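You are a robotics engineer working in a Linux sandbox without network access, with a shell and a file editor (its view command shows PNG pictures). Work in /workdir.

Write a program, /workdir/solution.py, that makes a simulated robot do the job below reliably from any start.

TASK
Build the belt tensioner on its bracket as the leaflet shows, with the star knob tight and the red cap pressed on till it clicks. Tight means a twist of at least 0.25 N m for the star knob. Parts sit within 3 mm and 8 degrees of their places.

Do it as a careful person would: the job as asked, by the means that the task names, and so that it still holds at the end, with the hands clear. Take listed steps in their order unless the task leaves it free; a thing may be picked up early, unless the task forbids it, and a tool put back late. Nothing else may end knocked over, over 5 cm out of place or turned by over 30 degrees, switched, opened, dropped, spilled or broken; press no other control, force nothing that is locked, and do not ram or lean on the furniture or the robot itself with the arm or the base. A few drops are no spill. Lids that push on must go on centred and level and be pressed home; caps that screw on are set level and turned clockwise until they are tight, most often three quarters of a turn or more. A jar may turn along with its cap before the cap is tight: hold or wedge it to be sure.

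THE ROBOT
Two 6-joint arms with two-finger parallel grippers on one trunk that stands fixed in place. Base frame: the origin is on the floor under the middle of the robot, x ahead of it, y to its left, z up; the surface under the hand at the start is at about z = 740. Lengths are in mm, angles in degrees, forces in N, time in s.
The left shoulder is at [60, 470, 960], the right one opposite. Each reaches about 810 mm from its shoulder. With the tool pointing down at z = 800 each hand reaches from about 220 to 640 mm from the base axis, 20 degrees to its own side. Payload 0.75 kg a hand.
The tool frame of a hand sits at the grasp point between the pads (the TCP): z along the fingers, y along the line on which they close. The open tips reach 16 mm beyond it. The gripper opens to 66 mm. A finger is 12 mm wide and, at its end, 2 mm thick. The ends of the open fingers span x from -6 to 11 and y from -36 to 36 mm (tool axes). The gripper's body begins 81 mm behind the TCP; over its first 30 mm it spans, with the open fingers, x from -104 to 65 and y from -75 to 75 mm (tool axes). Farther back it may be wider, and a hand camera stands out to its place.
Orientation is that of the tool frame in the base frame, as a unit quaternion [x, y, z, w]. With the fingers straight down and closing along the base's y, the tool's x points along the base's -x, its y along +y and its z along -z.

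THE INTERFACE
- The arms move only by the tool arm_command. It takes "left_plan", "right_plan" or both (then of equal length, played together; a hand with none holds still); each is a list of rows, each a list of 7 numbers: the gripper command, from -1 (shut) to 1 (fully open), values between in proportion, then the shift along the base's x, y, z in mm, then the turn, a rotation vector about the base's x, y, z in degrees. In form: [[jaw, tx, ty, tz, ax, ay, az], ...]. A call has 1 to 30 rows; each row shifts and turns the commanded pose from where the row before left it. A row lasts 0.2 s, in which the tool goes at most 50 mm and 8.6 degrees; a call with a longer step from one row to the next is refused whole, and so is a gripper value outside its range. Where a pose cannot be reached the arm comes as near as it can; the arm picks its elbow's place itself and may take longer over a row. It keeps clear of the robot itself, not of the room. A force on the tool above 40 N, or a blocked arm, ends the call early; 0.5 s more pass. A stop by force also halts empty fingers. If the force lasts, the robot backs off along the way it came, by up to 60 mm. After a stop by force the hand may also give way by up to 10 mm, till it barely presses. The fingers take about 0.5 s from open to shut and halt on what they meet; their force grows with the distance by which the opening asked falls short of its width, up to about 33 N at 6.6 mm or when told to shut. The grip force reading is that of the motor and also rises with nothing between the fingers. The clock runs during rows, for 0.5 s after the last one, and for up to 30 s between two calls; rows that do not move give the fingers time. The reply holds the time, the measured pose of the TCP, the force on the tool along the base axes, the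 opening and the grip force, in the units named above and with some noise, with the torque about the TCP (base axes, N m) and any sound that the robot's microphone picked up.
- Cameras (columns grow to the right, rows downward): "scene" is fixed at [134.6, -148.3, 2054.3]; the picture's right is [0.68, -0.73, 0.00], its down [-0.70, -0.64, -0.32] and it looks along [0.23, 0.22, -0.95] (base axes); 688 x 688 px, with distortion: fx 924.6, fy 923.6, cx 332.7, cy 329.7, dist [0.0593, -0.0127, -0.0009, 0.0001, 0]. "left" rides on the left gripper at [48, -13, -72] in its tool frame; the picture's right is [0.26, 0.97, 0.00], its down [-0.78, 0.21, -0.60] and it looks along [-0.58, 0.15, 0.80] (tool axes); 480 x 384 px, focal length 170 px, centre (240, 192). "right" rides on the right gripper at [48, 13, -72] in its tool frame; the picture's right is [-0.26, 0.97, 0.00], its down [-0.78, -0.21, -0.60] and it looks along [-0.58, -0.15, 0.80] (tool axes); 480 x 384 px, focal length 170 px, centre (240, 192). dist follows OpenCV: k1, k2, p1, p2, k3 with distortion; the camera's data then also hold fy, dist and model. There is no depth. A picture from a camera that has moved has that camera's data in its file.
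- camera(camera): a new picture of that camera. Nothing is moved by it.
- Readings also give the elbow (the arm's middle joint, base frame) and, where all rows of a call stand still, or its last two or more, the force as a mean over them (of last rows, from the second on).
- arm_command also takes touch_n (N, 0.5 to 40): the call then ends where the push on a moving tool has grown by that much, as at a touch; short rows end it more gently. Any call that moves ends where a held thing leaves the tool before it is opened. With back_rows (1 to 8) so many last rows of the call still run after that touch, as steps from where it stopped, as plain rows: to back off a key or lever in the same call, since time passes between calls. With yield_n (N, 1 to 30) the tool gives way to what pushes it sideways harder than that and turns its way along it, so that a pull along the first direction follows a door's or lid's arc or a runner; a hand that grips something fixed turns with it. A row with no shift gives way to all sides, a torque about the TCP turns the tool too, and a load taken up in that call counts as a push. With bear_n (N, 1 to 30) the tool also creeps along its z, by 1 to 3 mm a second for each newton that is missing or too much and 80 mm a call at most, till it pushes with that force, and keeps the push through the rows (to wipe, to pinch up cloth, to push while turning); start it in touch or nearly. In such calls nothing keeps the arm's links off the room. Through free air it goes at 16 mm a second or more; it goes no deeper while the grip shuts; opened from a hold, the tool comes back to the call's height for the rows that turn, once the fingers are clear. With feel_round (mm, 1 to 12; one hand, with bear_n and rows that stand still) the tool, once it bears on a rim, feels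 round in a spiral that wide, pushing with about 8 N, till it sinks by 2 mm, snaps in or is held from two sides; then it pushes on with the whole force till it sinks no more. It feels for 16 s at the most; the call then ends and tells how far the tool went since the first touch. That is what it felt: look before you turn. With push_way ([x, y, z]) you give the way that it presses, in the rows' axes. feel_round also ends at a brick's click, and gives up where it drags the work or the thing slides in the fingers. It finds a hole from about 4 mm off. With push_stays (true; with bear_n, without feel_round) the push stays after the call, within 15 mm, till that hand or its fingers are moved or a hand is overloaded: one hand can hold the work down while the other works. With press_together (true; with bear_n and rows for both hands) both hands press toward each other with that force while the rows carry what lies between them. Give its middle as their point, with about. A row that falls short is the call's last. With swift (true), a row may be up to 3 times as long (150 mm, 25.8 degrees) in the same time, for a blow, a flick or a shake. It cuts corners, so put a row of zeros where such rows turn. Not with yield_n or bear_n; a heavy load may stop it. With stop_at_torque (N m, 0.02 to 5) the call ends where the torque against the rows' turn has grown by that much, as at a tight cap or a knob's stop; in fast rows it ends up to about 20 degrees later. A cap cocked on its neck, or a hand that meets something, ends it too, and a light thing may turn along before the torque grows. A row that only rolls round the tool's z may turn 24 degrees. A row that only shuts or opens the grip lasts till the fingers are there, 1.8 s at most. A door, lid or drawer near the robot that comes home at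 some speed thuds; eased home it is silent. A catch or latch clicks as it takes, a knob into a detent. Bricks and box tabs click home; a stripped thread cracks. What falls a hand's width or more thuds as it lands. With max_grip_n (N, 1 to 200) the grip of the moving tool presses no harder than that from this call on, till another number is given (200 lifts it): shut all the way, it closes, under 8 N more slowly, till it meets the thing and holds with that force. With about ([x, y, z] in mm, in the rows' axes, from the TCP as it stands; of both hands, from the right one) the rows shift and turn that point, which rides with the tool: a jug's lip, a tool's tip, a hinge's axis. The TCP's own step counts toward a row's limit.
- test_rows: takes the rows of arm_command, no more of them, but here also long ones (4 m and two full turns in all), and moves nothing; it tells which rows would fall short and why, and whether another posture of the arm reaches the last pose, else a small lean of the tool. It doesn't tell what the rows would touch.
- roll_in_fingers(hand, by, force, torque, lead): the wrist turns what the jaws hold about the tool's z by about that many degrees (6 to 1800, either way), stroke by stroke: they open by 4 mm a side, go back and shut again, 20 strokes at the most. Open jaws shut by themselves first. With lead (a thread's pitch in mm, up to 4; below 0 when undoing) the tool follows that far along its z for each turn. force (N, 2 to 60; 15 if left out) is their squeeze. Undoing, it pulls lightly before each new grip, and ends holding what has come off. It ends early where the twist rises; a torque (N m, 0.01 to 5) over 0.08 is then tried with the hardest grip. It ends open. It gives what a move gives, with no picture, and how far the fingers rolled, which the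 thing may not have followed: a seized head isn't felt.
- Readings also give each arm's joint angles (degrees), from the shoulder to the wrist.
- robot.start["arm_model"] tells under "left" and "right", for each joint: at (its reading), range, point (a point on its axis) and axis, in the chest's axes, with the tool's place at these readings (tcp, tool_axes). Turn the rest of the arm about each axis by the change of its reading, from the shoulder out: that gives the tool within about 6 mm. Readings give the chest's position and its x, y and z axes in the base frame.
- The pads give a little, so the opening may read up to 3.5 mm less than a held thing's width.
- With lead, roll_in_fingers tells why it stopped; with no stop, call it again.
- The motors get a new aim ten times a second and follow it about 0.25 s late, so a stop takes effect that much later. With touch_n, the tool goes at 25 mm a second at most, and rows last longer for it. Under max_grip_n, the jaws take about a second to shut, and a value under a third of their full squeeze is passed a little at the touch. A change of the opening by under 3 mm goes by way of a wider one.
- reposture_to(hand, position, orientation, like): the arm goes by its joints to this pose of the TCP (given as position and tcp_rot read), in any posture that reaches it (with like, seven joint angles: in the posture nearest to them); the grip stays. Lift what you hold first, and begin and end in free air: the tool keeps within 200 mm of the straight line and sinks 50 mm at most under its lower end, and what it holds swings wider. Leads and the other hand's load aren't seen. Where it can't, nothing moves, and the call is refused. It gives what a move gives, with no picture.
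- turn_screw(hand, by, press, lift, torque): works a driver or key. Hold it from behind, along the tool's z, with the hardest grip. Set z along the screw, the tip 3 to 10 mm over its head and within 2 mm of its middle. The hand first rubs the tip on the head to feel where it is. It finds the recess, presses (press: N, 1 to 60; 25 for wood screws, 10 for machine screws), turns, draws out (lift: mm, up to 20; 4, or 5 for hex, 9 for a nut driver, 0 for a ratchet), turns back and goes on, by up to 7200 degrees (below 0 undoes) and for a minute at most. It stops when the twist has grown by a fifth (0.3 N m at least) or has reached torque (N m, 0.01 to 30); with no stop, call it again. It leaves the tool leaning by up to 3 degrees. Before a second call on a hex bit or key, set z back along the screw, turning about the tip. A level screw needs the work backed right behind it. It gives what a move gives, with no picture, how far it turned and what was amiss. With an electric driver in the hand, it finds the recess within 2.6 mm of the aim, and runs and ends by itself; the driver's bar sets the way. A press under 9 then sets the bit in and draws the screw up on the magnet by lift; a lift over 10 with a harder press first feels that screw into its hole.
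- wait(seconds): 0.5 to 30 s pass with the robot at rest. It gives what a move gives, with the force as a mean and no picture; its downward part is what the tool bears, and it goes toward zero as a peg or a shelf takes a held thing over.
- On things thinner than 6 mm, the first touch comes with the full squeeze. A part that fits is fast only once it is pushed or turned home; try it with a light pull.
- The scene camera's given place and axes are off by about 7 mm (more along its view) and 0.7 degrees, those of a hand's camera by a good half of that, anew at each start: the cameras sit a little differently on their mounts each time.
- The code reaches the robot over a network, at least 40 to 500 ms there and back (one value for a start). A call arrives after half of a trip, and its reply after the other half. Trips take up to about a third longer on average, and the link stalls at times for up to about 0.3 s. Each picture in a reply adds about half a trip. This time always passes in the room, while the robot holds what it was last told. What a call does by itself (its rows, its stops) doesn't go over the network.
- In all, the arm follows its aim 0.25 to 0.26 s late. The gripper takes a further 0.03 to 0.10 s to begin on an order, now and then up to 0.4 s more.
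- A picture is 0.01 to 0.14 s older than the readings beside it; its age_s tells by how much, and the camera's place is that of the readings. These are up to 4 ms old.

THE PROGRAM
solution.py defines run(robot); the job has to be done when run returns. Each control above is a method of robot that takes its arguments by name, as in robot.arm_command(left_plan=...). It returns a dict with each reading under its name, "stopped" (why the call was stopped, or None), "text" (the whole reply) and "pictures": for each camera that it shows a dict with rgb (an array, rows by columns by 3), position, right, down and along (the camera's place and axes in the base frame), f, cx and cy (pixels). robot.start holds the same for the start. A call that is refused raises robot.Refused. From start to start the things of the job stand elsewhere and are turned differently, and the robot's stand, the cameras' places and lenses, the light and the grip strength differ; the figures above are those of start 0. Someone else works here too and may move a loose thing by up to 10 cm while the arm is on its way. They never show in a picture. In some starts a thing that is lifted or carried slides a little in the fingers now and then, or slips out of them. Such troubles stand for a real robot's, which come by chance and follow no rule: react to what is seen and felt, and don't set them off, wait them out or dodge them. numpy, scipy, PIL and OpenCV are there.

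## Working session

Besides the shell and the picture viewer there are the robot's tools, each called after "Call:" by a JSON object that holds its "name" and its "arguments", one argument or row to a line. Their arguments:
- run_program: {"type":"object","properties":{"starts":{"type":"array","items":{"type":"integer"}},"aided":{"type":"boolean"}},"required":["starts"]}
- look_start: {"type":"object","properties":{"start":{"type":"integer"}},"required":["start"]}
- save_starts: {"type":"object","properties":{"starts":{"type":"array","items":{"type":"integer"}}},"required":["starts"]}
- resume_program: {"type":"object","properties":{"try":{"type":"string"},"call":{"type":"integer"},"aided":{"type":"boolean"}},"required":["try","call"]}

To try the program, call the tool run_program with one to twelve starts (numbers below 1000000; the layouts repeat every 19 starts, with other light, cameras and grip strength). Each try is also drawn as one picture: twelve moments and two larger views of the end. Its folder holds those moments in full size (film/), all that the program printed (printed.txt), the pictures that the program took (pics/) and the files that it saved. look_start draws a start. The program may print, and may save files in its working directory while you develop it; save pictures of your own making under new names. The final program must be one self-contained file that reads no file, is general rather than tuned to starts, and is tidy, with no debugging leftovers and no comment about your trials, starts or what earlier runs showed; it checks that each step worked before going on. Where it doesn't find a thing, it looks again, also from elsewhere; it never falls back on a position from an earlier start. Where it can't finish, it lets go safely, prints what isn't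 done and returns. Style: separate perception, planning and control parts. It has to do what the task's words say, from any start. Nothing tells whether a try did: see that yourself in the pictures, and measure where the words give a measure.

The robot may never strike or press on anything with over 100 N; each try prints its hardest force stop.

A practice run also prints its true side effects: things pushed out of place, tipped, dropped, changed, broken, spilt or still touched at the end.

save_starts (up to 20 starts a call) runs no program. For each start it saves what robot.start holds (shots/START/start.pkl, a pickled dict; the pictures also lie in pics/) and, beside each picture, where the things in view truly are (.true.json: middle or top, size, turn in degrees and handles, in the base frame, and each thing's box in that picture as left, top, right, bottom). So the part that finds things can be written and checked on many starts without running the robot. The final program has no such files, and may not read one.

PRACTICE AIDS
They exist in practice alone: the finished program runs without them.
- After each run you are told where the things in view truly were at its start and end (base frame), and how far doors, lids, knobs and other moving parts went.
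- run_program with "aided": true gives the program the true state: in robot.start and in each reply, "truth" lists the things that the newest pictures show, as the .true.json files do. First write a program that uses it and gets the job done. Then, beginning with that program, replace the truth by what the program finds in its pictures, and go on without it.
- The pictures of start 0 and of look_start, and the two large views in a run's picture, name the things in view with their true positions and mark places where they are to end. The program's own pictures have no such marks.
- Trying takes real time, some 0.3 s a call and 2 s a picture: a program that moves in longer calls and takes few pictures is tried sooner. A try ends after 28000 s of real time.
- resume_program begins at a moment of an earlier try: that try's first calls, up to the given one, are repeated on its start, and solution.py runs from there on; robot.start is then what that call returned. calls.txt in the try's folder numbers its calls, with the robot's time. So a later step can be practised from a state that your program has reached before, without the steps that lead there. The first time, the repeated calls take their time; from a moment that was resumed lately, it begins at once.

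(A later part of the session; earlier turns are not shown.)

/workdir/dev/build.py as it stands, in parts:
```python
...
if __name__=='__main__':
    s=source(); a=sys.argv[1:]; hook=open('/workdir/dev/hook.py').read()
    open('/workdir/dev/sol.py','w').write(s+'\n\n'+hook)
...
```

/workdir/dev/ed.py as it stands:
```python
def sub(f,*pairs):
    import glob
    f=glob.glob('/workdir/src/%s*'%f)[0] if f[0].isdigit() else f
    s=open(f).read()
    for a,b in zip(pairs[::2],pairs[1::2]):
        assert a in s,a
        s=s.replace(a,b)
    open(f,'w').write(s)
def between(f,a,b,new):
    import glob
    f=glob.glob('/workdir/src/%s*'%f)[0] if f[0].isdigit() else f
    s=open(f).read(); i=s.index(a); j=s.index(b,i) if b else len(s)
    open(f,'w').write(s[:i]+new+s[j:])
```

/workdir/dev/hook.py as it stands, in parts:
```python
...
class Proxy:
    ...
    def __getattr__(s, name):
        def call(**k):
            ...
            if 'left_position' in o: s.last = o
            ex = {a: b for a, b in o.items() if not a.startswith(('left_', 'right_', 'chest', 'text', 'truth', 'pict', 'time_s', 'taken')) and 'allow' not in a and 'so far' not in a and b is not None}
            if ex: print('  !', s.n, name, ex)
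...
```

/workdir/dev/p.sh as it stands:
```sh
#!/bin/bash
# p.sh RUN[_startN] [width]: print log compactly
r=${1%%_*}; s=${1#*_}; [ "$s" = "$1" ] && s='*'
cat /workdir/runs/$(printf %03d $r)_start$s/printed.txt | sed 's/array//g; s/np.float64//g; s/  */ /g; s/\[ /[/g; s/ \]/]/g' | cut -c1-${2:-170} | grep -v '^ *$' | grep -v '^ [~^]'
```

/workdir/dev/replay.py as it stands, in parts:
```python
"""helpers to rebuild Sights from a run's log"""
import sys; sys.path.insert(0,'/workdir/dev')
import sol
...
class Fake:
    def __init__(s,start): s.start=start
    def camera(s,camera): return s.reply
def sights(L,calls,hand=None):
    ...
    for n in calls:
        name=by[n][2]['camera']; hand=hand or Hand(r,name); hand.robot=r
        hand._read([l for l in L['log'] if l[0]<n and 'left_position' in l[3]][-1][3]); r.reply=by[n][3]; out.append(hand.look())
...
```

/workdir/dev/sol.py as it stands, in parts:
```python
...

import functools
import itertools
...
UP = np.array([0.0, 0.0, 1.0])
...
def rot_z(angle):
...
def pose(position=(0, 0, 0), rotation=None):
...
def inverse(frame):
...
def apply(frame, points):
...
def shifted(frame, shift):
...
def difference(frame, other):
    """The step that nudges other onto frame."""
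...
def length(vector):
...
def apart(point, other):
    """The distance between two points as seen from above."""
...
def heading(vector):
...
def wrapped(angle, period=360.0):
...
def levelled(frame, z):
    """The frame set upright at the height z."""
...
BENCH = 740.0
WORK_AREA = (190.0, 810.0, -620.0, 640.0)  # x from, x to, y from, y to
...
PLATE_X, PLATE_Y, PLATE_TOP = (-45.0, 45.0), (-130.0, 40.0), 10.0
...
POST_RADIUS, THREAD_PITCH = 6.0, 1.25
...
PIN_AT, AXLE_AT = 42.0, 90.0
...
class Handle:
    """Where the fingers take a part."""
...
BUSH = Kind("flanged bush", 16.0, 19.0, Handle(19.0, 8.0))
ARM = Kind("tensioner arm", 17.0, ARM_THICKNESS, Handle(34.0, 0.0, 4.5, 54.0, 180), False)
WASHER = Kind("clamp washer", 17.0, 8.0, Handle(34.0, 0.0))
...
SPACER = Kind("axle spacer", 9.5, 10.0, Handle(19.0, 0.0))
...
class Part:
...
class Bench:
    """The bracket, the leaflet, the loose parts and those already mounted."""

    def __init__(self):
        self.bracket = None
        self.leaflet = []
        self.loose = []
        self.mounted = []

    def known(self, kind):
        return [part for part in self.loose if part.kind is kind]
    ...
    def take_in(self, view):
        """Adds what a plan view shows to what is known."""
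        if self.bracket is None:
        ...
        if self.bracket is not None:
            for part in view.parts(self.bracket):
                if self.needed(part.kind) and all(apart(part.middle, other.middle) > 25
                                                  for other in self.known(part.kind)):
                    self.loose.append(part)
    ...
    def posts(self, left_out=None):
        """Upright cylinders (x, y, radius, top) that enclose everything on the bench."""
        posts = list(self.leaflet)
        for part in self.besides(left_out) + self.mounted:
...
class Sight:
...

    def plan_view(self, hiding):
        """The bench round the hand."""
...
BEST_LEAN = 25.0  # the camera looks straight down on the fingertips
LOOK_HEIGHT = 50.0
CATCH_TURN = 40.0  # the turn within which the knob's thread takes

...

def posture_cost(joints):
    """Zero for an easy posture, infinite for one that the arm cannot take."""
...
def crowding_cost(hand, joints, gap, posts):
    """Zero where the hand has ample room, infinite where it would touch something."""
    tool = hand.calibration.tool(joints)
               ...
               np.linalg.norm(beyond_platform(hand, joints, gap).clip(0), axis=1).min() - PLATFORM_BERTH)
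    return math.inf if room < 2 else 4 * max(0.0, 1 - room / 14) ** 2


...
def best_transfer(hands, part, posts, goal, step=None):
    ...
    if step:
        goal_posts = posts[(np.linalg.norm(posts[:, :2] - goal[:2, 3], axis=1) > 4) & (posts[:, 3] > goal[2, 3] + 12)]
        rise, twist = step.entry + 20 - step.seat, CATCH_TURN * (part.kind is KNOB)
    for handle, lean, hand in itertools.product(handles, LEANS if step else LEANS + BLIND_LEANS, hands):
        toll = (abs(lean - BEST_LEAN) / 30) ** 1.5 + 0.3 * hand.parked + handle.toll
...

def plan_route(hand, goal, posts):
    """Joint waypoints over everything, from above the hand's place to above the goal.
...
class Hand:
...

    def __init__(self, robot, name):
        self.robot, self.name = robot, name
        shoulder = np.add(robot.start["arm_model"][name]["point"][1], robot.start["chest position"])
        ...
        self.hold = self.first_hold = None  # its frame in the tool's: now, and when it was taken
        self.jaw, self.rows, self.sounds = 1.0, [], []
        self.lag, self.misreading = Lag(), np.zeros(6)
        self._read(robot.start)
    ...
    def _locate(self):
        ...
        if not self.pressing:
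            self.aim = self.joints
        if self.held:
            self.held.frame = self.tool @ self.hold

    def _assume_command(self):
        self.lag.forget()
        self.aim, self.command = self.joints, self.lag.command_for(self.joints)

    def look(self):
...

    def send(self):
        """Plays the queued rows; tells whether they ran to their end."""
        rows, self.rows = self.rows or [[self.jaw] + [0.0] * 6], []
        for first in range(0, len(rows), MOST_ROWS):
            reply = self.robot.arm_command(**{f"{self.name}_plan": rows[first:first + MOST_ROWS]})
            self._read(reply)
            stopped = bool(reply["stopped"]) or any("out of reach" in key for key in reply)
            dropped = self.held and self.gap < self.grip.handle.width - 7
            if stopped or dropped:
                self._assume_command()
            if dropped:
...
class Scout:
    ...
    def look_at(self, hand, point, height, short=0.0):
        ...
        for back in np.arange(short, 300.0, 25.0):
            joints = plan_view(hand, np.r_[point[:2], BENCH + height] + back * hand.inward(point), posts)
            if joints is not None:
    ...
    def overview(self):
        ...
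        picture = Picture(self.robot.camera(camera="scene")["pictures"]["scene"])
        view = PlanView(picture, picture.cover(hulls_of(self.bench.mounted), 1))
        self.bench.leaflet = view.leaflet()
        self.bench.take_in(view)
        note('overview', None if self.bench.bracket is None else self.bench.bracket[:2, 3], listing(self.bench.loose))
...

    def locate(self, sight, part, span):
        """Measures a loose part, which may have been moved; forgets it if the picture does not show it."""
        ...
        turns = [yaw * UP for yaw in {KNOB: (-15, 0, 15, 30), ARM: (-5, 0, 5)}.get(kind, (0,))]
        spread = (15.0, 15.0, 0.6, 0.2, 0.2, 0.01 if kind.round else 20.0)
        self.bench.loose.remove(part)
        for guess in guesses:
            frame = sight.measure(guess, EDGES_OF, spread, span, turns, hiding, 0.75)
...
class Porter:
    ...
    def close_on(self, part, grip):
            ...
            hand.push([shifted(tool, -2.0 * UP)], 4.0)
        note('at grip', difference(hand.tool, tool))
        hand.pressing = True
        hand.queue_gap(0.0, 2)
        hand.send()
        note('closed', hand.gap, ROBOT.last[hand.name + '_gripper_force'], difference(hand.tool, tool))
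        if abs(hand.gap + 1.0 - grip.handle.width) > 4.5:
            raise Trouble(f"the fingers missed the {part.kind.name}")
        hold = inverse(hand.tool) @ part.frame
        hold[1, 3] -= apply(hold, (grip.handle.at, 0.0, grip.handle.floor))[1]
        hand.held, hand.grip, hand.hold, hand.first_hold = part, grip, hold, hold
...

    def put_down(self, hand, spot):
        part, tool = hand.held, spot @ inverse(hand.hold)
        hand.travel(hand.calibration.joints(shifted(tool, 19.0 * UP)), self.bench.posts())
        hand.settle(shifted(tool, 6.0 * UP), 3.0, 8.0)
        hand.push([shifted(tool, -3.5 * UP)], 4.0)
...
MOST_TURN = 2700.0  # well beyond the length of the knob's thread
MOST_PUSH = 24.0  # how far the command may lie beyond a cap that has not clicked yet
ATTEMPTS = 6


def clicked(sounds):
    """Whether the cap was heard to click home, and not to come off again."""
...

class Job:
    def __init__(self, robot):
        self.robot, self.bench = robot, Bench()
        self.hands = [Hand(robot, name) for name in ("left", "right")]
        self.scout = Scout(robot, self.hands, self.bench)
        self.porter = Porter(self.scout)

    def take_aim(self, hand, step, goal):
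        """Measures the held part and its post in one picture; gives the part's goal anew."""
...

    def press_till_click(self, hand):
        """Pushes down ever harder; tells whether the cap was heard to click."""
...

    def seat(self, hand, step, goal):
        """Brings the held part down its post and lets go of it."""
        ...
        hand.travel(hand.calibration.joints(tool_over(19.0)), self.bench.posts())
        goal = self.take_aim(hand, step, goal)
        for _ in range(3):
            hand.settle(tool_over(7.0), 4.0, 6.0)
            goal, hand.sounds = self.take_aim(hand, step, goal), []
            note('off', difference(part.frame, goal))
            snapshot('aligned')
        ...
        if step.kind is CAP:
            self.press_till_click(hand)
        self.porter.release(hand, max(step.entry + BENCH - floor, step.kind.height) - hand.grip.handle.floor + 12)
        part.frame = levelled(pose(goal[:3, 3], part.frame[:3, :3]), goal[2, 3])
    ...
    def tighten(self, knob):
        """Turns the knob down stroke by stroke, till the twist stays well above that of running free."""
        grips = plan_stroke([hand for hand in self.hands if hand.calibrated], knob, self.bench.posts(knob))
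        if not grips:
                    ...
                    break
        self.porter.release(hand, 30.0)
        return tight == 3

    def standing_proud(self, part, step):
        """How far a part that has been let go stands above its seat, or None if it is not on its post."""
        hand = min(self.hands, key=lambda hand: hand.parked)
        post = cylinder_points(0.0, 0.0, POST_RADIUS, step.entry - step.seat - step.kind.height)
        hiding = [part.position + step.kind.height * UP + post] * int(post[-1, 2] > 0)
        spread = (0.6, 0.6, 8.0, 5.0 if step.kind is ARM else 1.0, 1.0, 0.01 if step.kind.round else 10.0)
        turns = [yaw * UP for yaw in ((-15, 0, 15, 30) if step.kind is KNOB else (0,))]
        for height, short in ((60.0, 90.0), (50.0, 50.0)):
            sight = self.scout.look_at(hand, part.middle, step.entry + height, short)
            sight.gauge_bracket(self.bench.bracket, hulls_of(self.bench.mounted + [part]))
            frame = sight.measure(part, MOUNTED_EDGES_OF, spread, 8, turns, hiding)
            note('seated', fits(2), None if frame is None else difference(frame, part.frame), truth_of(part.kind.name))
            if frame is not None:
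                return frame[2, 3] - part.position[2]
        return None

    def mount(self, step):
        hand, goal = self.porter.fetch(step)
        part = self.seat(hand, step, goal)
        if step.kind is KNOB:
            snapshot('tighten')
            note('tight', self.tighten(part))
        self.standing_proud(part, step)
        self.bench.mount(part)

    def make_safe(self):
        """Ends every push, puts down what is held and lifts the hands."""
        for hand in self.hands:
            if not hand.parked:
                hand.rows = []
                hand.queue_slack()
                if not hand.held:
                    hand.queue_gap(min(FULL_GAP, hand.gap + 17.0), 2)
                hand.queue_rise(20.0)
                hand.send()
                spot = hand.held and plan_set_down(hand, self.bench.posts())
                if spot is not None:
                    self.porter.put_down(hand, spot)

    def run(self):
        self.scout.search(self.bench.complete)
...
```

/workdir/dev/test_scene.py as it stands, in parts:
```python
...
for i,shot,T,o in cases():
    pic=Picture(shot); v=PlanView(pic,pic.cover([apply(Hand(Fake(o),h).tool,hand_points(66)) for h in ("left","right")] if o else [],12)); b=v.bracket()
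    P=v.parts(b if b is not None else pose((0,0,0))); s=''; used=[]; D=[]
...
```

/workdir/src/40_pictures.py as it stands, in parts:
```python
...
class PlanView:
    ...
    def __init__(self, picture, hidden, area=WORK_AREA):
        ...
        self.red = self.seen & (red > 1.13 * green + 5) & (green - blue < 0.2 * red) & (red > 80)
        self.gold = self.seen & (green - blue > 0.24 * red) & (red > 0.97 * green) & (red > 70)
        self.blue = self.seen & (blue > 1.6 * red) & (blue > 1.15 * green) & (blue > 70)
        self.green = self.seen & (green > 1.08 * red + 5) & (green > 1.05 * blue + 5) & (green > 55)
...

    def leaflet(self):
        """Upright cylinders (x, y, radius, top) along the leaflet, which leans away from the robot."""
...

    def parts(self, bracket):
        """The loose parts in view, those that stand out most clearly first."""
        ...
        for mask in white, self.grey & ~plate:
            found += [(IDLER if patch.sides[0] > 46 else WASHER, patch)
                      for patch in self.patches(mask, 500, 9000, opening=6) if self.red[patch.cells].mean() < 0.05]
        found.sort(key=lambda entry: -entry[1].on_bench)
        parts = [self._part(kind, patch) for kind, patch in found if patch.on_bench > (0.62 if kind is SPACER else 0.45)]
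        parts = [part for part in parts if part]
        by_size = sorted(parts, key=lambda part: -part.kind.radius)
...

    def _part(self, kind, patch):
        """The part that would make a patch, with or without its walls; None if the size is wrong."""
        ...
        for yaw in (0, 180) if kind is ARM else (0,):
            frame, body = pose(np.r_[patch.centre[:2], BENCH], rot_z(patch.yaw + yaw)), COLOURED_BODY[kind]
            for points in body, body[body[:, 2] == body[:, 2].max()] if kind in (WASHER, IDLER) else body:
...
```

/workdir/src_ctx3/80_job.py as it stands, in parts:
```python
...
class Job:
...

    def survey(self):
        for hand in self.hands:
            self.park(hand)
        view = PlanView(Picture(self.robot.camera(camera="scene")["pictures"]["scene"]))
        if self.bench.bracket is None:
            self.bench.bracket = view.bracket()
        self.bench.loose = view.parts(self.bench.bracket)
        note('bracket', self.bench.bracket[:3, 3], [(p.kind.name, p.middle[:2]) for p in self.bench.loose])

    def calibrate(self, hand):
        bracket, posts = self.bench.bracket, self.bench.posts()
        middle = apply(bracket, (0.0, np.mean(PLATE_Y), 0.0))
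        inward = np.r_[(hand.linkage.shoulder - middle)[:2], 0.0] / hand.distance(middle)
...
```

```bash
cd /workdir && dev/p.sh 29_43 150 | sed 's/ \[(\[.*//' | awk '/call 1[3-9][0-9].*spacer/{f=1} f' | head -75
```

```text
== call 139 real 663s: axle spacer
[139] plan axle spacer left (27, 252, ([512.3 , 8.75, 769.5]), (0.14))
[141] locate axle spacer 60/64 [540.55 189.76 740.] [-0.06 1.56 -0.1 -0. -0. 0.]
[141] plan axle spacer left (27, 252, ([512.3 , 8.75, 769.5]), (0.14))
[143] locate axle spacer 60/64 [540.49 191.32 739.9] [-0.26 0.09 -0.12 -0. 0.01 0.]
[147] at grip [0.14 -0.99 0.69 0.04 -0.27 -0.32]
 ! 148 arm_command {'stopped': 'stopped in row 1 (left hand): the force on the tool passed its limit at 40 N (the readings are from after the stop); t
[148] closed 17.9 32.8 [-0.95 -3.79 0.5 -0.15 -0.25 -0.08]
 ! 149 arm_command {'stops so far': '1, the hardest at 40 N'}
[150] hold 47/47 17.9 [-1.07 0.27 -1.61 -0.05 -1.11 0.]
 ! 151 arm_command {'stops so far': '1, the hardest at 40 N'}
[152] bracket 138/138 [-0.14 0.26 -0.07]
[152] hold 43/45 17.9 [-1.1 0.19 -1.45 0.04 -1.34 0.]
[152] arm 31/31 [0.01 0.23 -0. -0. 0. -0.08]
 ! 153 arm_command {'stops so far': '1, the hardest at 40 N'}
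[154] bracket 135/135 [0.14 -0.22 0.07]
[154] hold 41/46 17.9 [-1.24 0.34 -1.77 0.13 -0.32 0.]
[154] arm 36/36 [0.37 0.09 -0. -0. 0. -0.35]
[154] off [1.37 -0.38 56.61 -1.13 -0.51 0.2]
== call 154 real 700s: aligned
 ! 155 arm_command {'stops so far': '1, the hardest at 40 N'}
[155] down 53.61 [1.76 -0.39 53.63] [2.6, -2.7, 2.1]
 ! 156 arm_command {'stops so far': '1, the hardest at 40 N'}
[156] down 50.63 [1.38 0.22 50.53] [1.4, -2.2, 1.5]
 ! 157 arm_command {'stops so far': '1, the hardest at 40 N'}
[157] down 42.53 [0.77 -0.61 46.27] [0.5, -1.0, 7.6]
 ! 158 arm_command {'stops so far': '1, the hardest at 40 N'}
[158] down 38.27 [0.79 -0.94 45.5] [-2.2, 2.8, 7.7]
 ! 159 arm_command {'stops so far': '1, the hardest at 40 N'}
[159] down 37.0 [0.25 -0.29 38.89] [3.0, -3.2, -1.9]
 ! 160 arm_command {'stops so far': '1, the hardest at 40 N'}
[160] down 24.89 [0.28 -0.22 26.36] [1.7, -1.1, 2.9]
 ! 161 arm_command {'stops so far': '1, the hardest at 40 N'}
[161] down 12.36 [0.04 -0.38 14.86] [1.7, -1.7, 2.2]
 ! 162 arm_command {'stops so far': '1, the hardest at 40 N'}
[162] down 0.86 [0.03 -0.37 3.38] [1.7, -1.5, 1.5]
 ! 163 arm_command {'stops so far': '1, the hardest at 40 N'}
[163] down -4.5 [0.18 -0.66 -0.31] [-0.6, 1.3, 5.6]
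 ! 164 arm_command {'stops so far': '1, the hardest at 40 N'}
 ! 165 arm_command {'stops so far': '1, the hardest at 40 N'}
[166] seated 156/156 23/23 [0.22 0.03 1.93 0.1 -0.18 0.]
== call 166 real 757s: sealed bearing
[166] plan sealed bearing right (27, 156, ([512. , 9.07, 779.5]), (0.57))
 ! 167 arm_command {'stops so far': '1, the hardest at 40 N'}
 ! 168 arm_command {'stops so far': '1, the hardest at 40 N'}
 ! 170 arm_command {'stops so far': '1, the hardest at 40 N'}
 ! 172 arm_command {'stops so far': '1, the hardest at 40 N'}
 ! 174 arm_command {'stops so far': '1, the hardest at 40 N'}
[175] calibrate right 156/156 23/23 76/76 76/76 74/76 64/76 154/154 183/184 190/190 100/100 [-0.71 0.43 -0.42 -1.76 -0.2 0.07 0. 0.17 0.13 0. 0.76 0. 
[175] plan sealed bearing right (27, 156, ([512. , 9.07, 779.5]), (0.27))
 ! 176 arm_command {'stops so far': '1, the hardest at 40 N'}
 ! 177 arm_command {'stops so far': '1, the hardest at 40 N'}
[178] locate sealed bearing 117/124 [439.38 -246.88 740.] [-5.74 -0.11 -0.88 -0. -0. 0.]
[178] plan sealed bearing right (27, 156, ([512. , 9.07, 779.5]), (0.28))
 ! 179 arm_command {'stops so far': '1, the hardest at 40 N'}
[180] locate sealed bearing 119/124 [433.63 -246.98 739.12] [-0. 0.47 -0.58 -0.01 0.01 0.]
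 ! 181 arm_command {'stops so far': '1, the hardest at 40 N'}
 ! 182 arm_command {'stops so far': '1, the hardest at 40 N'}
 ! 183 arm_command {'stops so far': '1, the hardest at 40 N'}
 ! 184 arm_command {'stops so far': '1, the hardest at 40 N'}
[184] at grip [1.24 1.86 2.13 0.3 -0.09 0.1]
 ! 185 arm_command {'stops so far': '1, the hardest at 40 N'}
[185] closed 30.6 32.8 [1.44 0.4 2.25 0.12 -0.3 -0.29]
 ! 186 arm_command {'stops so far': '1, the hardest at 40 N'}
[187] hold 90/109 30.6 [-1.11 0.02 0.23 -0.08 0.69 -0.]
 ! 188 arm_command {'stops so far': '1, the hardest at 40 N'}
[189] bracket 122/122 [0.82 0.96 0.6]
[189] hold 106/110 30.6 [-1.29 0.02 -0.57 0.09 1.56 -0.01]
[189] arm 48/51 [-0.32 -0.2 -0.01 -0. -0. 0.39]
 ! 190 arm_command {'stops so far': '1, the hardest at 40 N'}
[191] bracket 134/134 [0.1 -0.06 0.24]
[191] hold 104/110 30.6 [-1.32 0.01 -0.71 0.17 1.94 -0.01]
[191] arm 50/53 [-0.04 -0.04 0. -0. 0. 0.11]
[191] off [0.18 -1.16 46.27 0. 0.04 0.07]
== call 191 real 845s: aligned
```

```bash
cd /workdir && cat > dev/stats.py <<'EOF'
import sys,glob,re,numpy as np
np.set_printoptions(precision=1,suppress=True,linewidth=200)
from collections import defaultdict
G=defaultdict(list);S=defaultdict(list);W=defaultdict(list);big=[];D=defaultdict(list)
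for d in sorted(sum((glob.glob('runs/%03d*'%int(a)) for a in sys.argv[1:]),[])):
    name=''
    for l in open(d+'/printed.txt'):
        m=re.match(r'\[\d+\] plan \w+ (\w+)',l)
        if m: name=m[1]
        m=re.match(r'\[(\d+)\] at grip \[(.*)\]',l)
        if m:
            v=np.array(m[2].split(),float); G[name].append([np.hypot(*v[:2]),v[2]])
            if np.linalg.norm(v[:3])>2.6: big.append((d.split('start')[1],m[1],name,*v[:3].round(1).tolist()))
        m=re.match(r'\[(\d+)\] closed (\S+)',l)
        if m: W[name].append(float(m[2]))
        if ': aligned' in l: D[name].append(0)
        if '] down' in l and D[name]: D[name][-1]+=1
        m=re.match(r'\[(\d+)\] seated \S+ (\S+) (None|\[.*?\])',l)
        if m: S[name].append('N%s:%s(%s)'%(d.split('start')[1],m[1],m[2]) if m[3]=='None' else '%.1f'%float(m[3][1:-1].split()[2]))
for k in G: print(k,'grip xy/z pct10,50,90',np.percentile(G[k],[10,50,90],axis=0).T.ravel(),'gap',np.percentile(W[k],[10,50,90]),'downs',*D[k],'\n    seated',*S[k])
print(*big)
EOF
python3 dev/stats.py 28 29
```

```text
bush grip xy/z pct10,50,90 [ 0.5  1.1  2.6 -0.7 -0.2 32.7] gap [ 0.2 18.9 19.1] downs 13 6 5 5 4 8 6 4 4 7 7 5 8 
    seated -1.2 -0.4 0.1 1.3 0.1 1.0 0.4 -0.8 0.5 1.0 -1.2 0.1 -0.2
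arm grip xy/z pct10,50,90 [0.5 1.  2.1 0.1 0.5 1.7] gap [10.9 33.5 33.7] downs 6 7 9 4 4 5 6 4 7 8 4 6 
    seated 5.8 5.1 4.8 N41:62(77/129) 5.8 5.3 6.0 4.9 4.5 5.4 4.9 4.5 5.2
washer grip xy/z pct10,50,90 [ 0.6  1.3  2.2 -0.8 -0.1  1.3] gap [32.5 32.7 33. ] downs 11 6 4 6 5 6 5 5 6 5 5 4 
    seated 1.8 0.9 1.7 1.2 1.6 1.4 1.6 1.5 1.1 1.0 0.9 1.9
knob grip xy/z pct10,50,90 [ 0.6  0.8  1.3 -1.2 -0.4  0.8] gap [35.4 35.7 36.1] downs 7 29 2 3 3 4 2 3 2 6 2 1 3 
    seated N0:192(0/5) 3.0 0.1 0.1 0.8 N43:137(0/5) -0.2 0.5 0.3 0.4 0.7 0.5 0.7
spacer grip xy/z pct10,50,90 [0.7 1.2 2.2 0.7 1.2 1.9] gap [17.6 17.9 18. ] downs 5 8 5 7 9 7 5 9 5 11 8 
    seated 2.2 1.4 1.2 1.5 1.9 N44:213(16/16) 1.9 2.2 0.1 1.9 1.2 1.6
bearing grip xy/z pct10,50,90 [ 0.8  1.1  1.5 -0.1  0.5 27.8] gap [ 9.2 30.7 31. ] downs 7 3 17 6 5 3 6 3 5 2 6 2 7 2 5 4 7 3 8 2 
    seated -0.1 -0.7 0.1 -1.6 -0.6 -1.5 0.0 4.5 -0.4 -1.0 -0.1 N45:265(13/58) -0.8 -0.5 -1.0 -0.6 -0.8 0.4 -1.1 -0.9 -0.8
idler grip xy/z pct10,50,90 [ 0.3  0.8  1.3 -1.3 -0.4  0.9] gap [54.3 54.4 54.7] downs 5 4 5 6 6 5 5 5 5 5 
    seated 0.9 -0.6 -0.5 0.2 -0.4 0.2 -0.3 0.5 0.0 -0.3
cap grip xy/z pct10,50,90 [ 0.7  0.9  1.2 -0.9 -0.3  0.6] gap [24.7 24.9 25.1] downs 4 4 5 3 4 2 2 2 3 4 
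    seated -0.1 -0.8 -0.4 -0.4 0.7 -0.0 -1.5 0.6 0.2 0.2
('2', '246', 'idler', 0.6, 0.2, 3.7) ('39', '69', 'washer', 2.3, -1.7, 1.4) ('39', '143', 'spacer', 1.5, -2.1, 2.8) ('41', '213', 'bearing', -0.4, -0.8, 38.8) ('41', '220', 'bearing', 1.0, 0.5, 38.8) ('41', '227', 'bearing', 0.3, 0.5, 39.5) ('42', '16', 'bush', -5.2, 3.0, 32.2) ('42', '23', 'bush', -0.4, 2.7, 33.4) ('42', '30', 'bush', 1.0, -2.4, 33.8) ('43', '184', 'bearing', 1.2, 1.9, 2.1) ('45', '231', 'idler', -1.1, -0.5, -2.4) ('46', '246', 'cap', -0.8, 0.3, -2.6) ('47', '54', 'arm', 3.0, 4.2, 22.6) ('47', '62', 'arm', 2.7, -2.5, 22.5)
```

```bash
cd /workdir && cat > /tmp/e.py <<'EOF'
import sys; sys.path.insert(0,'/workdir/dev')
from ed import *
# ---- pictures
sub('40','''        self.gold = self.seen & (green - blue > 0.24 * red) & (red > 0.97 * green) & (red > 70)
''','''        self.gold = (self.seen & (green - blue > np.where(green < brightest, 0.24, 0.14) * red)
                     & (red > 0.97 * green) & (red > 70))
''','''            found += [(IDLER if patch.sides[0] > 46 else WASHER, patch)
                      for patch in self.patches(mask, 500, 9000, opening=6) if self.red[patch.cells].mean() < 0.05]
''','''            for patch in self.patches(mask, 500, 9000, opening=6):
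                if (self.red | self.gold)[patch.cells].mean() < 0.05 or patch.sides[0] > 46:
                    found.append((IDLER if patch.sides[0] > 46 else WASHER, patch))
''','''        parts = [self._part(kind, patch) for kind, patch in found if patch.on_bench > (0.62 if kind is SPACER else 0.45)]
''','''        parts = [self._part(kind, patch, BENCH + PLATE_TOP * (plate[patch.cells].mean() > 0.6))
                 for kind, patch in found if patch.on_bench > (0.62 if kind is SPACER else 0.45)]
''','def _part(self, kind, patch):','def _part(self, kind, patch, z):','pose(np.r_[patch.centre[:2], BENCH], rot_z(patch.yaw + yaw))','pose(np.r_[patch.centre[:2], z], rot_z(patch.yaw + yaw))')
between('40','    def leaflet(self):','    def parts(self','''    def backdrop(self):
        """Upright cylinders (x, y, radius, top) along the leaflet, which leans away, and along the carton."""
        posts = []
        for mask, width, height in (self.white, 200, 50), (self.gold, 70, 140):
            for patch in self.patches(mask, 12 * width, math.inf, opening=4):
                cells = self.points[patch.cells]
                for y in np.arange(cells[:, 1].min(), cells[:, 1].max() + 15, 30.0):
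                    foot = cells[abs(cells[:, 1] - y) < 20, 0].min(initial=WORK_AREA[1])
                    if patch.sides[1] > width and foot > np.mean(WORK_AREA[:2]):
                        posts += [(foot + 22 + back, y, 25.0, BENCH + height + 2 * back) for back in (0, 25, 55)]
        return posts

    def bare(self, point):
        """Whether the bench is seen to be empty round a point."""
        near = np.linalg.norm(self.points[..., :2] - point[:2], axis=-1) < 28.0
        return near.any() and self.green[near].mean() > 0.98

''')
# ---- bench
sub('55','"""The bracket, the leaflet, the loose parts and those already mounted."""','"""The bracket, what stands behind it, the loose parts and those already mounted."""','self.leaflet = []','self.backdrop = []','list(self.leaflet)','list(self.backdrop)',
'''        """Adds what a plan view shows to what is known."""''','''        """Brings what is known up to date with a plan view."""''',
'''            for part in view.parts(self.bracket):
                if self.needed(part.kind) and all(apart(part.middle, other.middle) > 25
''','''            self.loose = [part for part in self.loose if not view.bare(part.middle)]
            for part in view.parts(self.bracket):
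                if self.needed(part.kind) and all(apart(part.middle, other.middle) > 30
''')
# ---- planning
sub('60','''    """Zero where the hand has ample room, infinite where it would touch something."""''','''    """Zero where the hand has ample room and nothing has gone wrong, infinite where it would touch something."""''',
'''    return math.inf if room < 2 else 4 * max(0.0, 1 - room / 14) ** 2
''','''    misgivings = sum(max(0.0, 1 - abs(joints - mishap).max() / 30) for mishap in hand.mishaps)
    return math.inf if room < 2 else 4 * max(0.0, 1 - room / 14) ** 2 + 2 * misgivings
''','''def plan_route(''','''def plan_press(hands, part, posts):
    """A grip that sets the fingertips on a mounted part, on either side of its post; or None."""
    gap = {CAP: 4.0, IDLER: 40.0}.get(part.kind, 15.0 if part.kind in (BUSH, SPACER) else 22.0)
    handle, options = Handle(gap, part.kind.height, 0.0, PIN_AT * (part.kind is ARM)), []
    posts = posts_round(part.frame, posts, part.kind.height - 2)
    for hand, lean, yaw in itertools.product(hands, LEANS, range(0, 360, 180 if part.kind is ARM else 15)):
        grip = Grip(hand, handle, lean, yaw)
        options.append((grip.rate(part.frame, posts, LOOK_HEIGHT)[1] + abs(lean) / 30 + 0.3 * hand.parked, grip))
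    return cheapest(options)


def plan_route(''','''        goal_posts = posts[(np.linalg.norm(posts[:, :2] - goal[:2, 3], axis=1) > 4) & (posts[:, 3] > goal[2, 3] + 12)]
''','''        goal_posts = posts_round(goal, posts, 12.0)
''','''    for handle, lean, hand in itertools.product(handles,''','''    posts = posts[posts[:, 3] > part.position[2] + 5]
    for handle, lean, hand in itertools.product(handles,''','''def posture_cost(''','''def posts_round(frame, posts, height):
    """The posts that rise that high above a mounted part's foot, other than its own."""
    return posts[(np.linalg.norm(posts[:, :2] - frame[:2, 3], axis=1) > 4) & (posts[:, 3] > frame[2, 3] + height)]


def posture_cost(''')
between('60','def plan_view(','','''def plan_view(hand, point, posts, lean=BEST_LEAN, aside=None, target=None):
    """Joints for an easy posture with the fingertips at a point and any target well in view, or None."""
    outward, options = heading(point - hand.linkage.shoulder), []
    for tilt, turned in itertools.product(LEANS + BLIND_LEANS[:2], range(-180, 180, 15)):
        tool = tool_at(point, tilt, outward + turned)
        joints = hand.calibration.joints(tool)
        cost = posture_cost(joints) + abs(tilt - lean) / 15
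        if cost < math.inf:
            cost += abs(joints - hand.joints).max() / 200 if aside is None else abs(wrapped(turned - aside)) / 30
            if target is not None:
                cost += (length(hand.calibration.camera(tool).project(target) - CLEAREST_PIXEL) / 90) ** 4
            options.append((cost + crowding_cost(hand, joints, FULL_GAP, posts), joints))
    return cheapest(options)
''')
sub('60','LOOK_HEIGHT = 50.0\n','CLEAREST_PIXEL = (240.0, 140.0)\nLOOK_HEIGHT = 50.0\n')
# ---- control
sub('70','def __init__(self, robot, name):\n        self.robot, self.name = robot, name','def __init__(self, robot, name, sounds):\n        self.robot, self.name, self.sounds = robot, name, sounds',
'        self.jaw, self.rows, self.sounds = 1.0, [], []\n','        self.mishaps = []  # the postures in which something went wrong\n        self.jaw, self.rows = 1.0, []\n',
'''            reply = self.robot.arm_command(**{f"{self.name}_plan": rows[first:first + MOST_ROWS]})
''','''            try:
                reply = self.robot.arm_command(**{f"{self.name}_plan": rows[first:first + MOST_ROWS]})
            except self.robot.Refused as refusal:
                self._assume_command()
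                raise Trouble(f"the {self.name} arm refused a move: {refusal}") from refusal
''')
# ---- scout
sub('80','''            joints = plan_view(hand, np.r_[point[:2], BENCH + height] + back * hand.inward(point), posts)''','''            joints = plan_view(hand, np.r_[point[:2], BENCH + height] + back * hand.inward(point), posts, target=point)''',
'''        view = PlanView(picture, picture.cover(hulls_of(self.bench.mounted), 1))
        self.bench.leaflet = view.leaflet()
''','''        hands = [apply(hand.tool, hand_points(FULL_GAP)) for hand in self.hands]
        view = PlanView(picture, picture.cover(hulls_of(self.bench.mounted) + hands, 1))
        self.bench.backdrop = view.backdrop()
''','''    def locate(self''','''    def survey(self):
        """Finds the bracket and what else can be seen, and calibrates the hands while the bracket is bare."""
        if self.bench.bracket is None:
            if not self.search(lambda: self.bench.bracket is not None):
                raise Trouble("the bracket is not to be seen")
            first = (self.bench.known(STEPS[0].kind) + [Part(BUSH, self.bench.bracket)])[0]
            for hand in sorted(self.hands, key=lambda hand: -hand.distance(first.position)):
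                self.engage(hand)
        if not self.bench.complete():
            self.overview()

    def locate(self''')
between('80','        spread = (15.0, 15.0','','''        spin = 0.01 if kind.round else 20.0
        self.bench.take_in(view)
        self.bench.loose = [other for other in self.bench.loose if other is not part]
        for (lift, tilt), guess in itertools.product(((0.6, 0.2), (6.0, 12.0)), guesses):
            frame = sight.measure(guess, EDGES_OF, (15.0, 15.0, lift, tilt, tilt, spin), span, turns, hiding, 0.75)
            note('locate', kind.name, fits(), guess.position, None if frame is None else difference(frame, guess.frame), truth_of(kind.name))
            if frame is not None and frame[2, 3] > BENCH - 4:
                part.frame = levelled(frame, frame[2, 3])
                self.bench.loose = [part] + self.bench.besides(part)
                return True
        return False
''')
# ---- carry
sub('85','''        note('at grip', difference(hand.tool, tool))
        hand.pressing = True
''','''        note('at grip', difference(hand.tool, tool))
        held_up = hand.tool[2, 3] - tool[2, 3]
        if held_up > 15 or apart(hand.tool[:3, 3], tool[:3, 3]) > 6:
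            raise Trouble(f"the fingers did not get down round the {part.kind.name}")
        if hand.pressing or held_up > 3:
            hand.queue_slack()
        hand.pressing = True
''','''        hold = inverse(hand.tool) @ part.frame
''','''        hold = inverse(hand.tool) @ shifted(part.frame, max(0.0, held_up - 4) * UP)
''','''        self.bench.loose.remove(part)
''','''        self.bench.loose = self.bench.besides(part)
''')
# ---- job
sub('90','''MOST_PUSH = 24.0  # how far the command may lie beyond a cap that has not clicked yet
ATTEMPTS = 6
''','''LIGHT_PUSH, HARD_PUSH = 10.0, 24.0  # how far the command may lie beyond a loose part, and beyond the cap
ATTEMPTS = 8  # at one step
''','''        self.robot, self.bench = robot, Bench()
        self.hands = [Hand(robot, name) for name in ("left", "right")]
''','''        self.bench, self.sounds = Bench(), []
        self.hands = [Hand(robot, name, self.sounds) for name in ("left", "right")]
        self.carried_for = None  # the last step whose part has been on its way to its post
''','''            goal, hand.sounds = self.take_aim(hand, step, goal), []
''','''            goal = self.take_aim(hand, step, goal)
''','''            self.press_till_click(hand)
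''','''            self.press(hand, HARD_PUSH)
''','''        self.porter.release(hand, 30.0)
        return tight == 3
''','''        self.porter.release(hand, 30.0)
        if tight < 3:
            raise Trouble("the star knob does not get tight")
''','''        grips = plan_stroke([hand for hand in self.hands if hand.calibrated], knob, self.bench.posts(knob))''','''        grips = plan_stroke(self.able_hands(), knob, self.bench.posts(knob))''',
'''    def take_aim(''','''    def able_hands(self):
        return [hand for hand in self.hands if hand.calibrated]

    def clicked(self):
        """Whether the cap was heard to click home, and not to come off again."""
        return [sound for sound in self.sounds if sound in ("snap", "click", "pop")][-1:] in (["snap"], ["click"])

    def take_aim(''')
between('90','def clicked(sounds)','class Job','')
between('90','    def press_till_click','    def seat(','''    def press(self, hand, most):
        """Pushes down ever harder, till the cap clicks or the hand is that far behind its command."""
        start = hand.tool
        for push in np.arange(6.0, 90.0, 3.0):
            if self.clicked() or push - (start[2, 3] - hand.tool[2, 3]) > most:
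                break
            if not hand.push([shifted(start, -push * UP)], 3.0):
                break
            note('press', push, hand.tool[:3, 3] - start[:3, 3], hand.force)

''')
between('90','    def standing_proud','','''    def standing_proud(self, part, step):
        """How far a part that has been let go stands above its seat, or None if it is not seen on its post."""
        hand = min(self.able_hands(), key=lambda hand: hand.distance(part.position) + 200 * hand.parked)
        post = cylinder_points(0.0, 0.0, POST_RADIUS, step.entry - step.seat - step.kind.height)
        hiding = [part.position + step.kind.height * UP + post] * int(post[-1, 2] > 0)
        spread = (0.6, 0.6, 8.0, 5.0 if step.kind is ARM else 1.0, 1.0, 0.01 if step.kind.round else 10.0)
        turns = [yaw * UP for yaw in ((-15, 0, 15, 30) if step.kind is KNOB else (0,))]
        for height, short in ((60.0, 90.0), (50.0, 50.0)):
            sight = self.scout.look_at(hand, part.middle, step.entry + height, short)
            sight.gauge_bracket(self.bench.bracket, hulls_of(self.bench.mounted + [part]))
            for lift in np.arange(0.0, step.entry - step.seat + 1, 12.0):
                lifted = Part(part.kind, shifted(part.frame, lift * UP))
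                frame = sight.measure(lifted, MOUNTED_EDGES_OF, spread, 8, turns, [] if lift else hiding)
                note('seated', fits(2), None if frame is None else difference(frame, part.frame), truth_of(part.kind.name))
                if frame is not None and frame[2, 3] > part.position[2] - 5:
                    return Part(part.kind, frame).middle[2] - part.middle[2]
        return None

    def tamp(self, part, step, proud):
        """Presses a part down its post with the fingertips; gives how proud it then feels."""
        grip = plan_press(self.able_hands(), part, self.bench.posts(part))
        if not grip:
            raise Trouble(f"no hand can press on the {part.kind.name}")
        hand, tool = grip.hand, grip.tool(part.frame)
        above = max(proud, step.entry - step.seat - part.kind.height)
        self.scout.engage(hand)
        hand.queue_gap(grip.handle.width)
        hand.travel(hand.calibration.joints(shifted(tool, (above + 30) * UP)), self.bench.posts(part))
        hand.look().gauge_bracket(self.bench.bracket, hulls_of(self.bench.mounted + [part]))
        for height in above, proud:
            hand.settle(shifted(tool, (height + 4) * UP), 1.2, 8.0)
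        self.press(hand, HARD_PUSH if part.kind is CAP else LIGHT_PUSH)
        proud = hand.tool[2, 3] - tool[2, 3]
        note('EVENT tamped', proud)
        self.porter.release(hand, above - proud + 20)
        return proud

    def mount(self, step):
        """Gets a step's part onto its post, unless it is there already, and makes sure that it is home."""
        part = Part(step.kind, self.bench.place_of(step))
        if self.carried_for is not step or self.standing_proud(part, step) is None:
            hand, goal = self.porter.fetch(step)
            self.carried_for = step
            self.sounds.clear()
            part = self.seat(hand, step, goal)
        if step.kind is KNOB:
            snapshot('tighten')
            self.tighten(part)
        proud = self.standing_proud(part, step) or 0.0  # unseen, it counts as felt on its way down
        if step.kind is CAP and not self.clicked():
            self.tamp(part, step, proud)
            if not self.clicked():
                raise Trouble("the retaining cap has not clicked")
        if step.kind not in (KNOB, CAP) and proud > MOST_PROUD and self.tamp(part, step, proud) > MOST_PROUD:
            raise Trouble(f"the {step.kind.name} is stuck on its post")
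        self.bench.mount(part)

    def make_safe(self, hand):
        """Ends a hand's push, lifts it and puts down what it holds."""
        for _ in range(ATTEMPTS):
            with contextlib.suppress(Trouble):
                hand.mishaps.append(hand.joints)
                hand.drop_queue()
                hand.queue_slack()
                if not hand.held:
                    hand.queue_gap(min(FULL_GAP, hand.gap + 17.0), 2)
                hand.queue_rise(20.0)
                hand.send()
                if hand.held:
                    self.porter.put_down(hand, plan_set_down(hand, self.bench.posts()))
                return

    def run(self):
        troubles = collections.Counter()
        while len(self.bench.mounted) < len(STEPS) and ATTEMPTS not in troubles.values():
            step = STEPS[len(self.bench.mounted)]
            snapshot(step.kind.name)
            try:
                self.scout.survey()
                self.mount(step)
            except Trouble as trouble:
                print(f"Trouble: {trouble}.")
                snapshot('trouble')
                troubles[step] += 1
                for hand in self.hands:
                    if not hand.parked:
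                        self.make_safe(hand)
        for hand in self.hands:
            with contextlib.suppress(Trouble):
                self.scout.park(hand)
        undone = [step.kind.name for step in STEPS[len(self.bench.mounted):]]
        print(f"Not done: fitting the {', '.join(undone)}." if undone else "The tensioner is built.")


def run(robot):
    Job(robot).run()
''')
sub('90','ATTEMPTS = 8','MOST_PROUD = 3.0  # how far above its seat a part may seem to be\nATTEMPTS = 8')
sub('00','import functools','import collections\nimport contextlib\nimport functools')
sub('85','''    def put_down(self, hand, spot):
''','''    def put_down(self, hand, spot):
        if spot is None:
            raise Trouble(f"there is no room to put the {hand.held.kind.name} down")
''')
sub('70','''    def send(self):
        """Plays the queued rows; tells whether they ran to their end."""
        rows, self.rows = self.rows or [[self.jaw] + [0.0] * 6], []
''','''    def drop_queue(self):
        self.rows, self.command = [], self.sent

    def send(self):
        """Plays the queued rows; tells whether they ran to their end."""
        rows, self.rows, self.sent = self.rows or [[self.jaw] + [0.0] * 6], [], self.command
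''','''        self.aim, self.command = self.joints, self.lag.command_for(self.joints)
''','''        self.aim = self.joints
        self.command = self.sent = self.lag.command_for(self.joints)
''')
sub('/workdir/dev/replay.py','Hand(r,name)','Hand(r,name,[])'); sub('/workdir/dev/test_scene.py','Hand(Fake(o),h)','Hand(Fake(o),h,[])')
sub('/workdir/dev/test_plan.py','leaflet','backdrop')
EOF
python3 /tmp/e.py && python3 dev/build.py && python3 dev/test_hand.py 28 && cp view/a.png view/b.png; python3 dev/test_scene.py | sed 's/[0-9]* nobracket  | //g'; python3 dev/test_plan.py 1 3 17 102 112 125
```

```text
Counter({'ok': 86, 'Fbearing': 3, 'Mbush': 3, 'Mbearing': 3, 'Farm': 3, 'Fwasher': 3, 'Fbush': 2, 'Mspacer': 1}) 9 [ 6.42 15.23 19.88]
5   FALSE:idler MISS:idler | 6 nobracket  FALSE:washer | 108   FALSE:spacer | 111 nobracket  FALSE:idler | 129   FALSE:bush | 814 6
48 1 [519.39 193.44 740.  ] | bus l27:0.1 | arm l27@54:0.8 | was l27:0.3 | kno l27:0.1 | spa l36:0.6 | bea l27:0.1 | idl r27:1.9 l27:0.4 | bea l27:0.2 | cap l36:3.3 
60 3 [519.54  -4.63 740.  ] | bus l27:0.2 | arm r27@54:0.4 | was l27:0.4 | kno l36:0.6 | spa l-44:6.6 r27:0.4 | bea r27:0.2 | idl r27:0.1 | bea r27:0.2 | cap r27:0.2 
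17 no bracket
48 102 [ 519.08 -104.31  740.  ] | bus l27:1.7 r27:0.4 | arm l15@54:2.2(5s) r27@54:0.4 | was r27:0.1 | kno r27:0.1 | spa r21:1.4 | bea r27:0.1 | idl r27:0.1 | bea r27:0.1 | cap r27:0.1 
112 no bracket
60 125 [519.62  -5.66 740.  ] | bus r27:0.1 | arm l-20@54:3.0(4s) r27@54:0.4 | was l27:0.5 | kno l36:0.8 | spa r27:0.4 | bea r27:0.1 | idl r27:0.2 | bea r27:0.1 | cap l36:2.2 r27:0.4 
```

View /workdir/view/b.png

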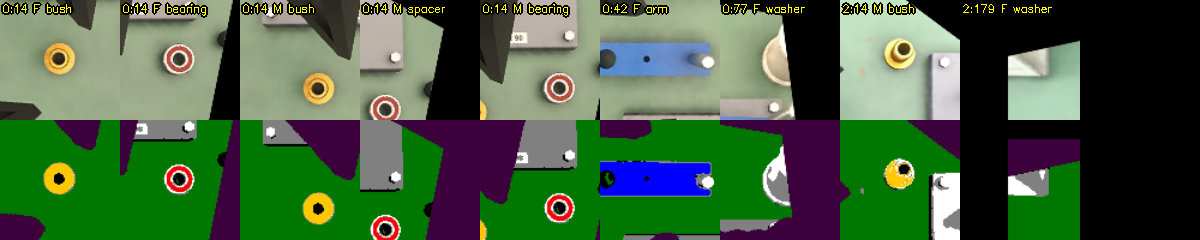

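```bash
cd /workdir && cat > /tmp/e.py <<'EOF'
import sys; sys.path.insert(0,'/workdir/dev')
from ed import *
sub('55','''        self.mounted = []
''','''        self.mounted = []
        self.refuted = []  # sightings that a close look did not bear out
''','''                if self.needed(part.kind) and all(apart(part.middle, other.middle) > 30
                                                  for other in self.known(part.kind)):
''','''                if self.needed(part.kind) and all(other.kind is not part.kind or apart(part.middle, other.middle) > 30
                                                  for other in self.loose + self.refuted):
''')
sub('80','''                return True
        return False
''','''                return True
        self.bench.refuted.append(part)
        return False
''')
sub('90','''                troubles[step] += 1
''','''                troubles[step] += 1
                self.bench.refuted.clear()
''')
sub('/workdir/dev/hook.py',"and 'so far' not in a and b is not None}","and 'so far' not in a and b is not None}")
EOF
python3 /tmp/e.py && python3 dev/build.py && grep -n "so far" dev/hook.py | cut -c1-60
```

```text
15:            ex = {a: b for a, b in o.items() if not a.sta
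```

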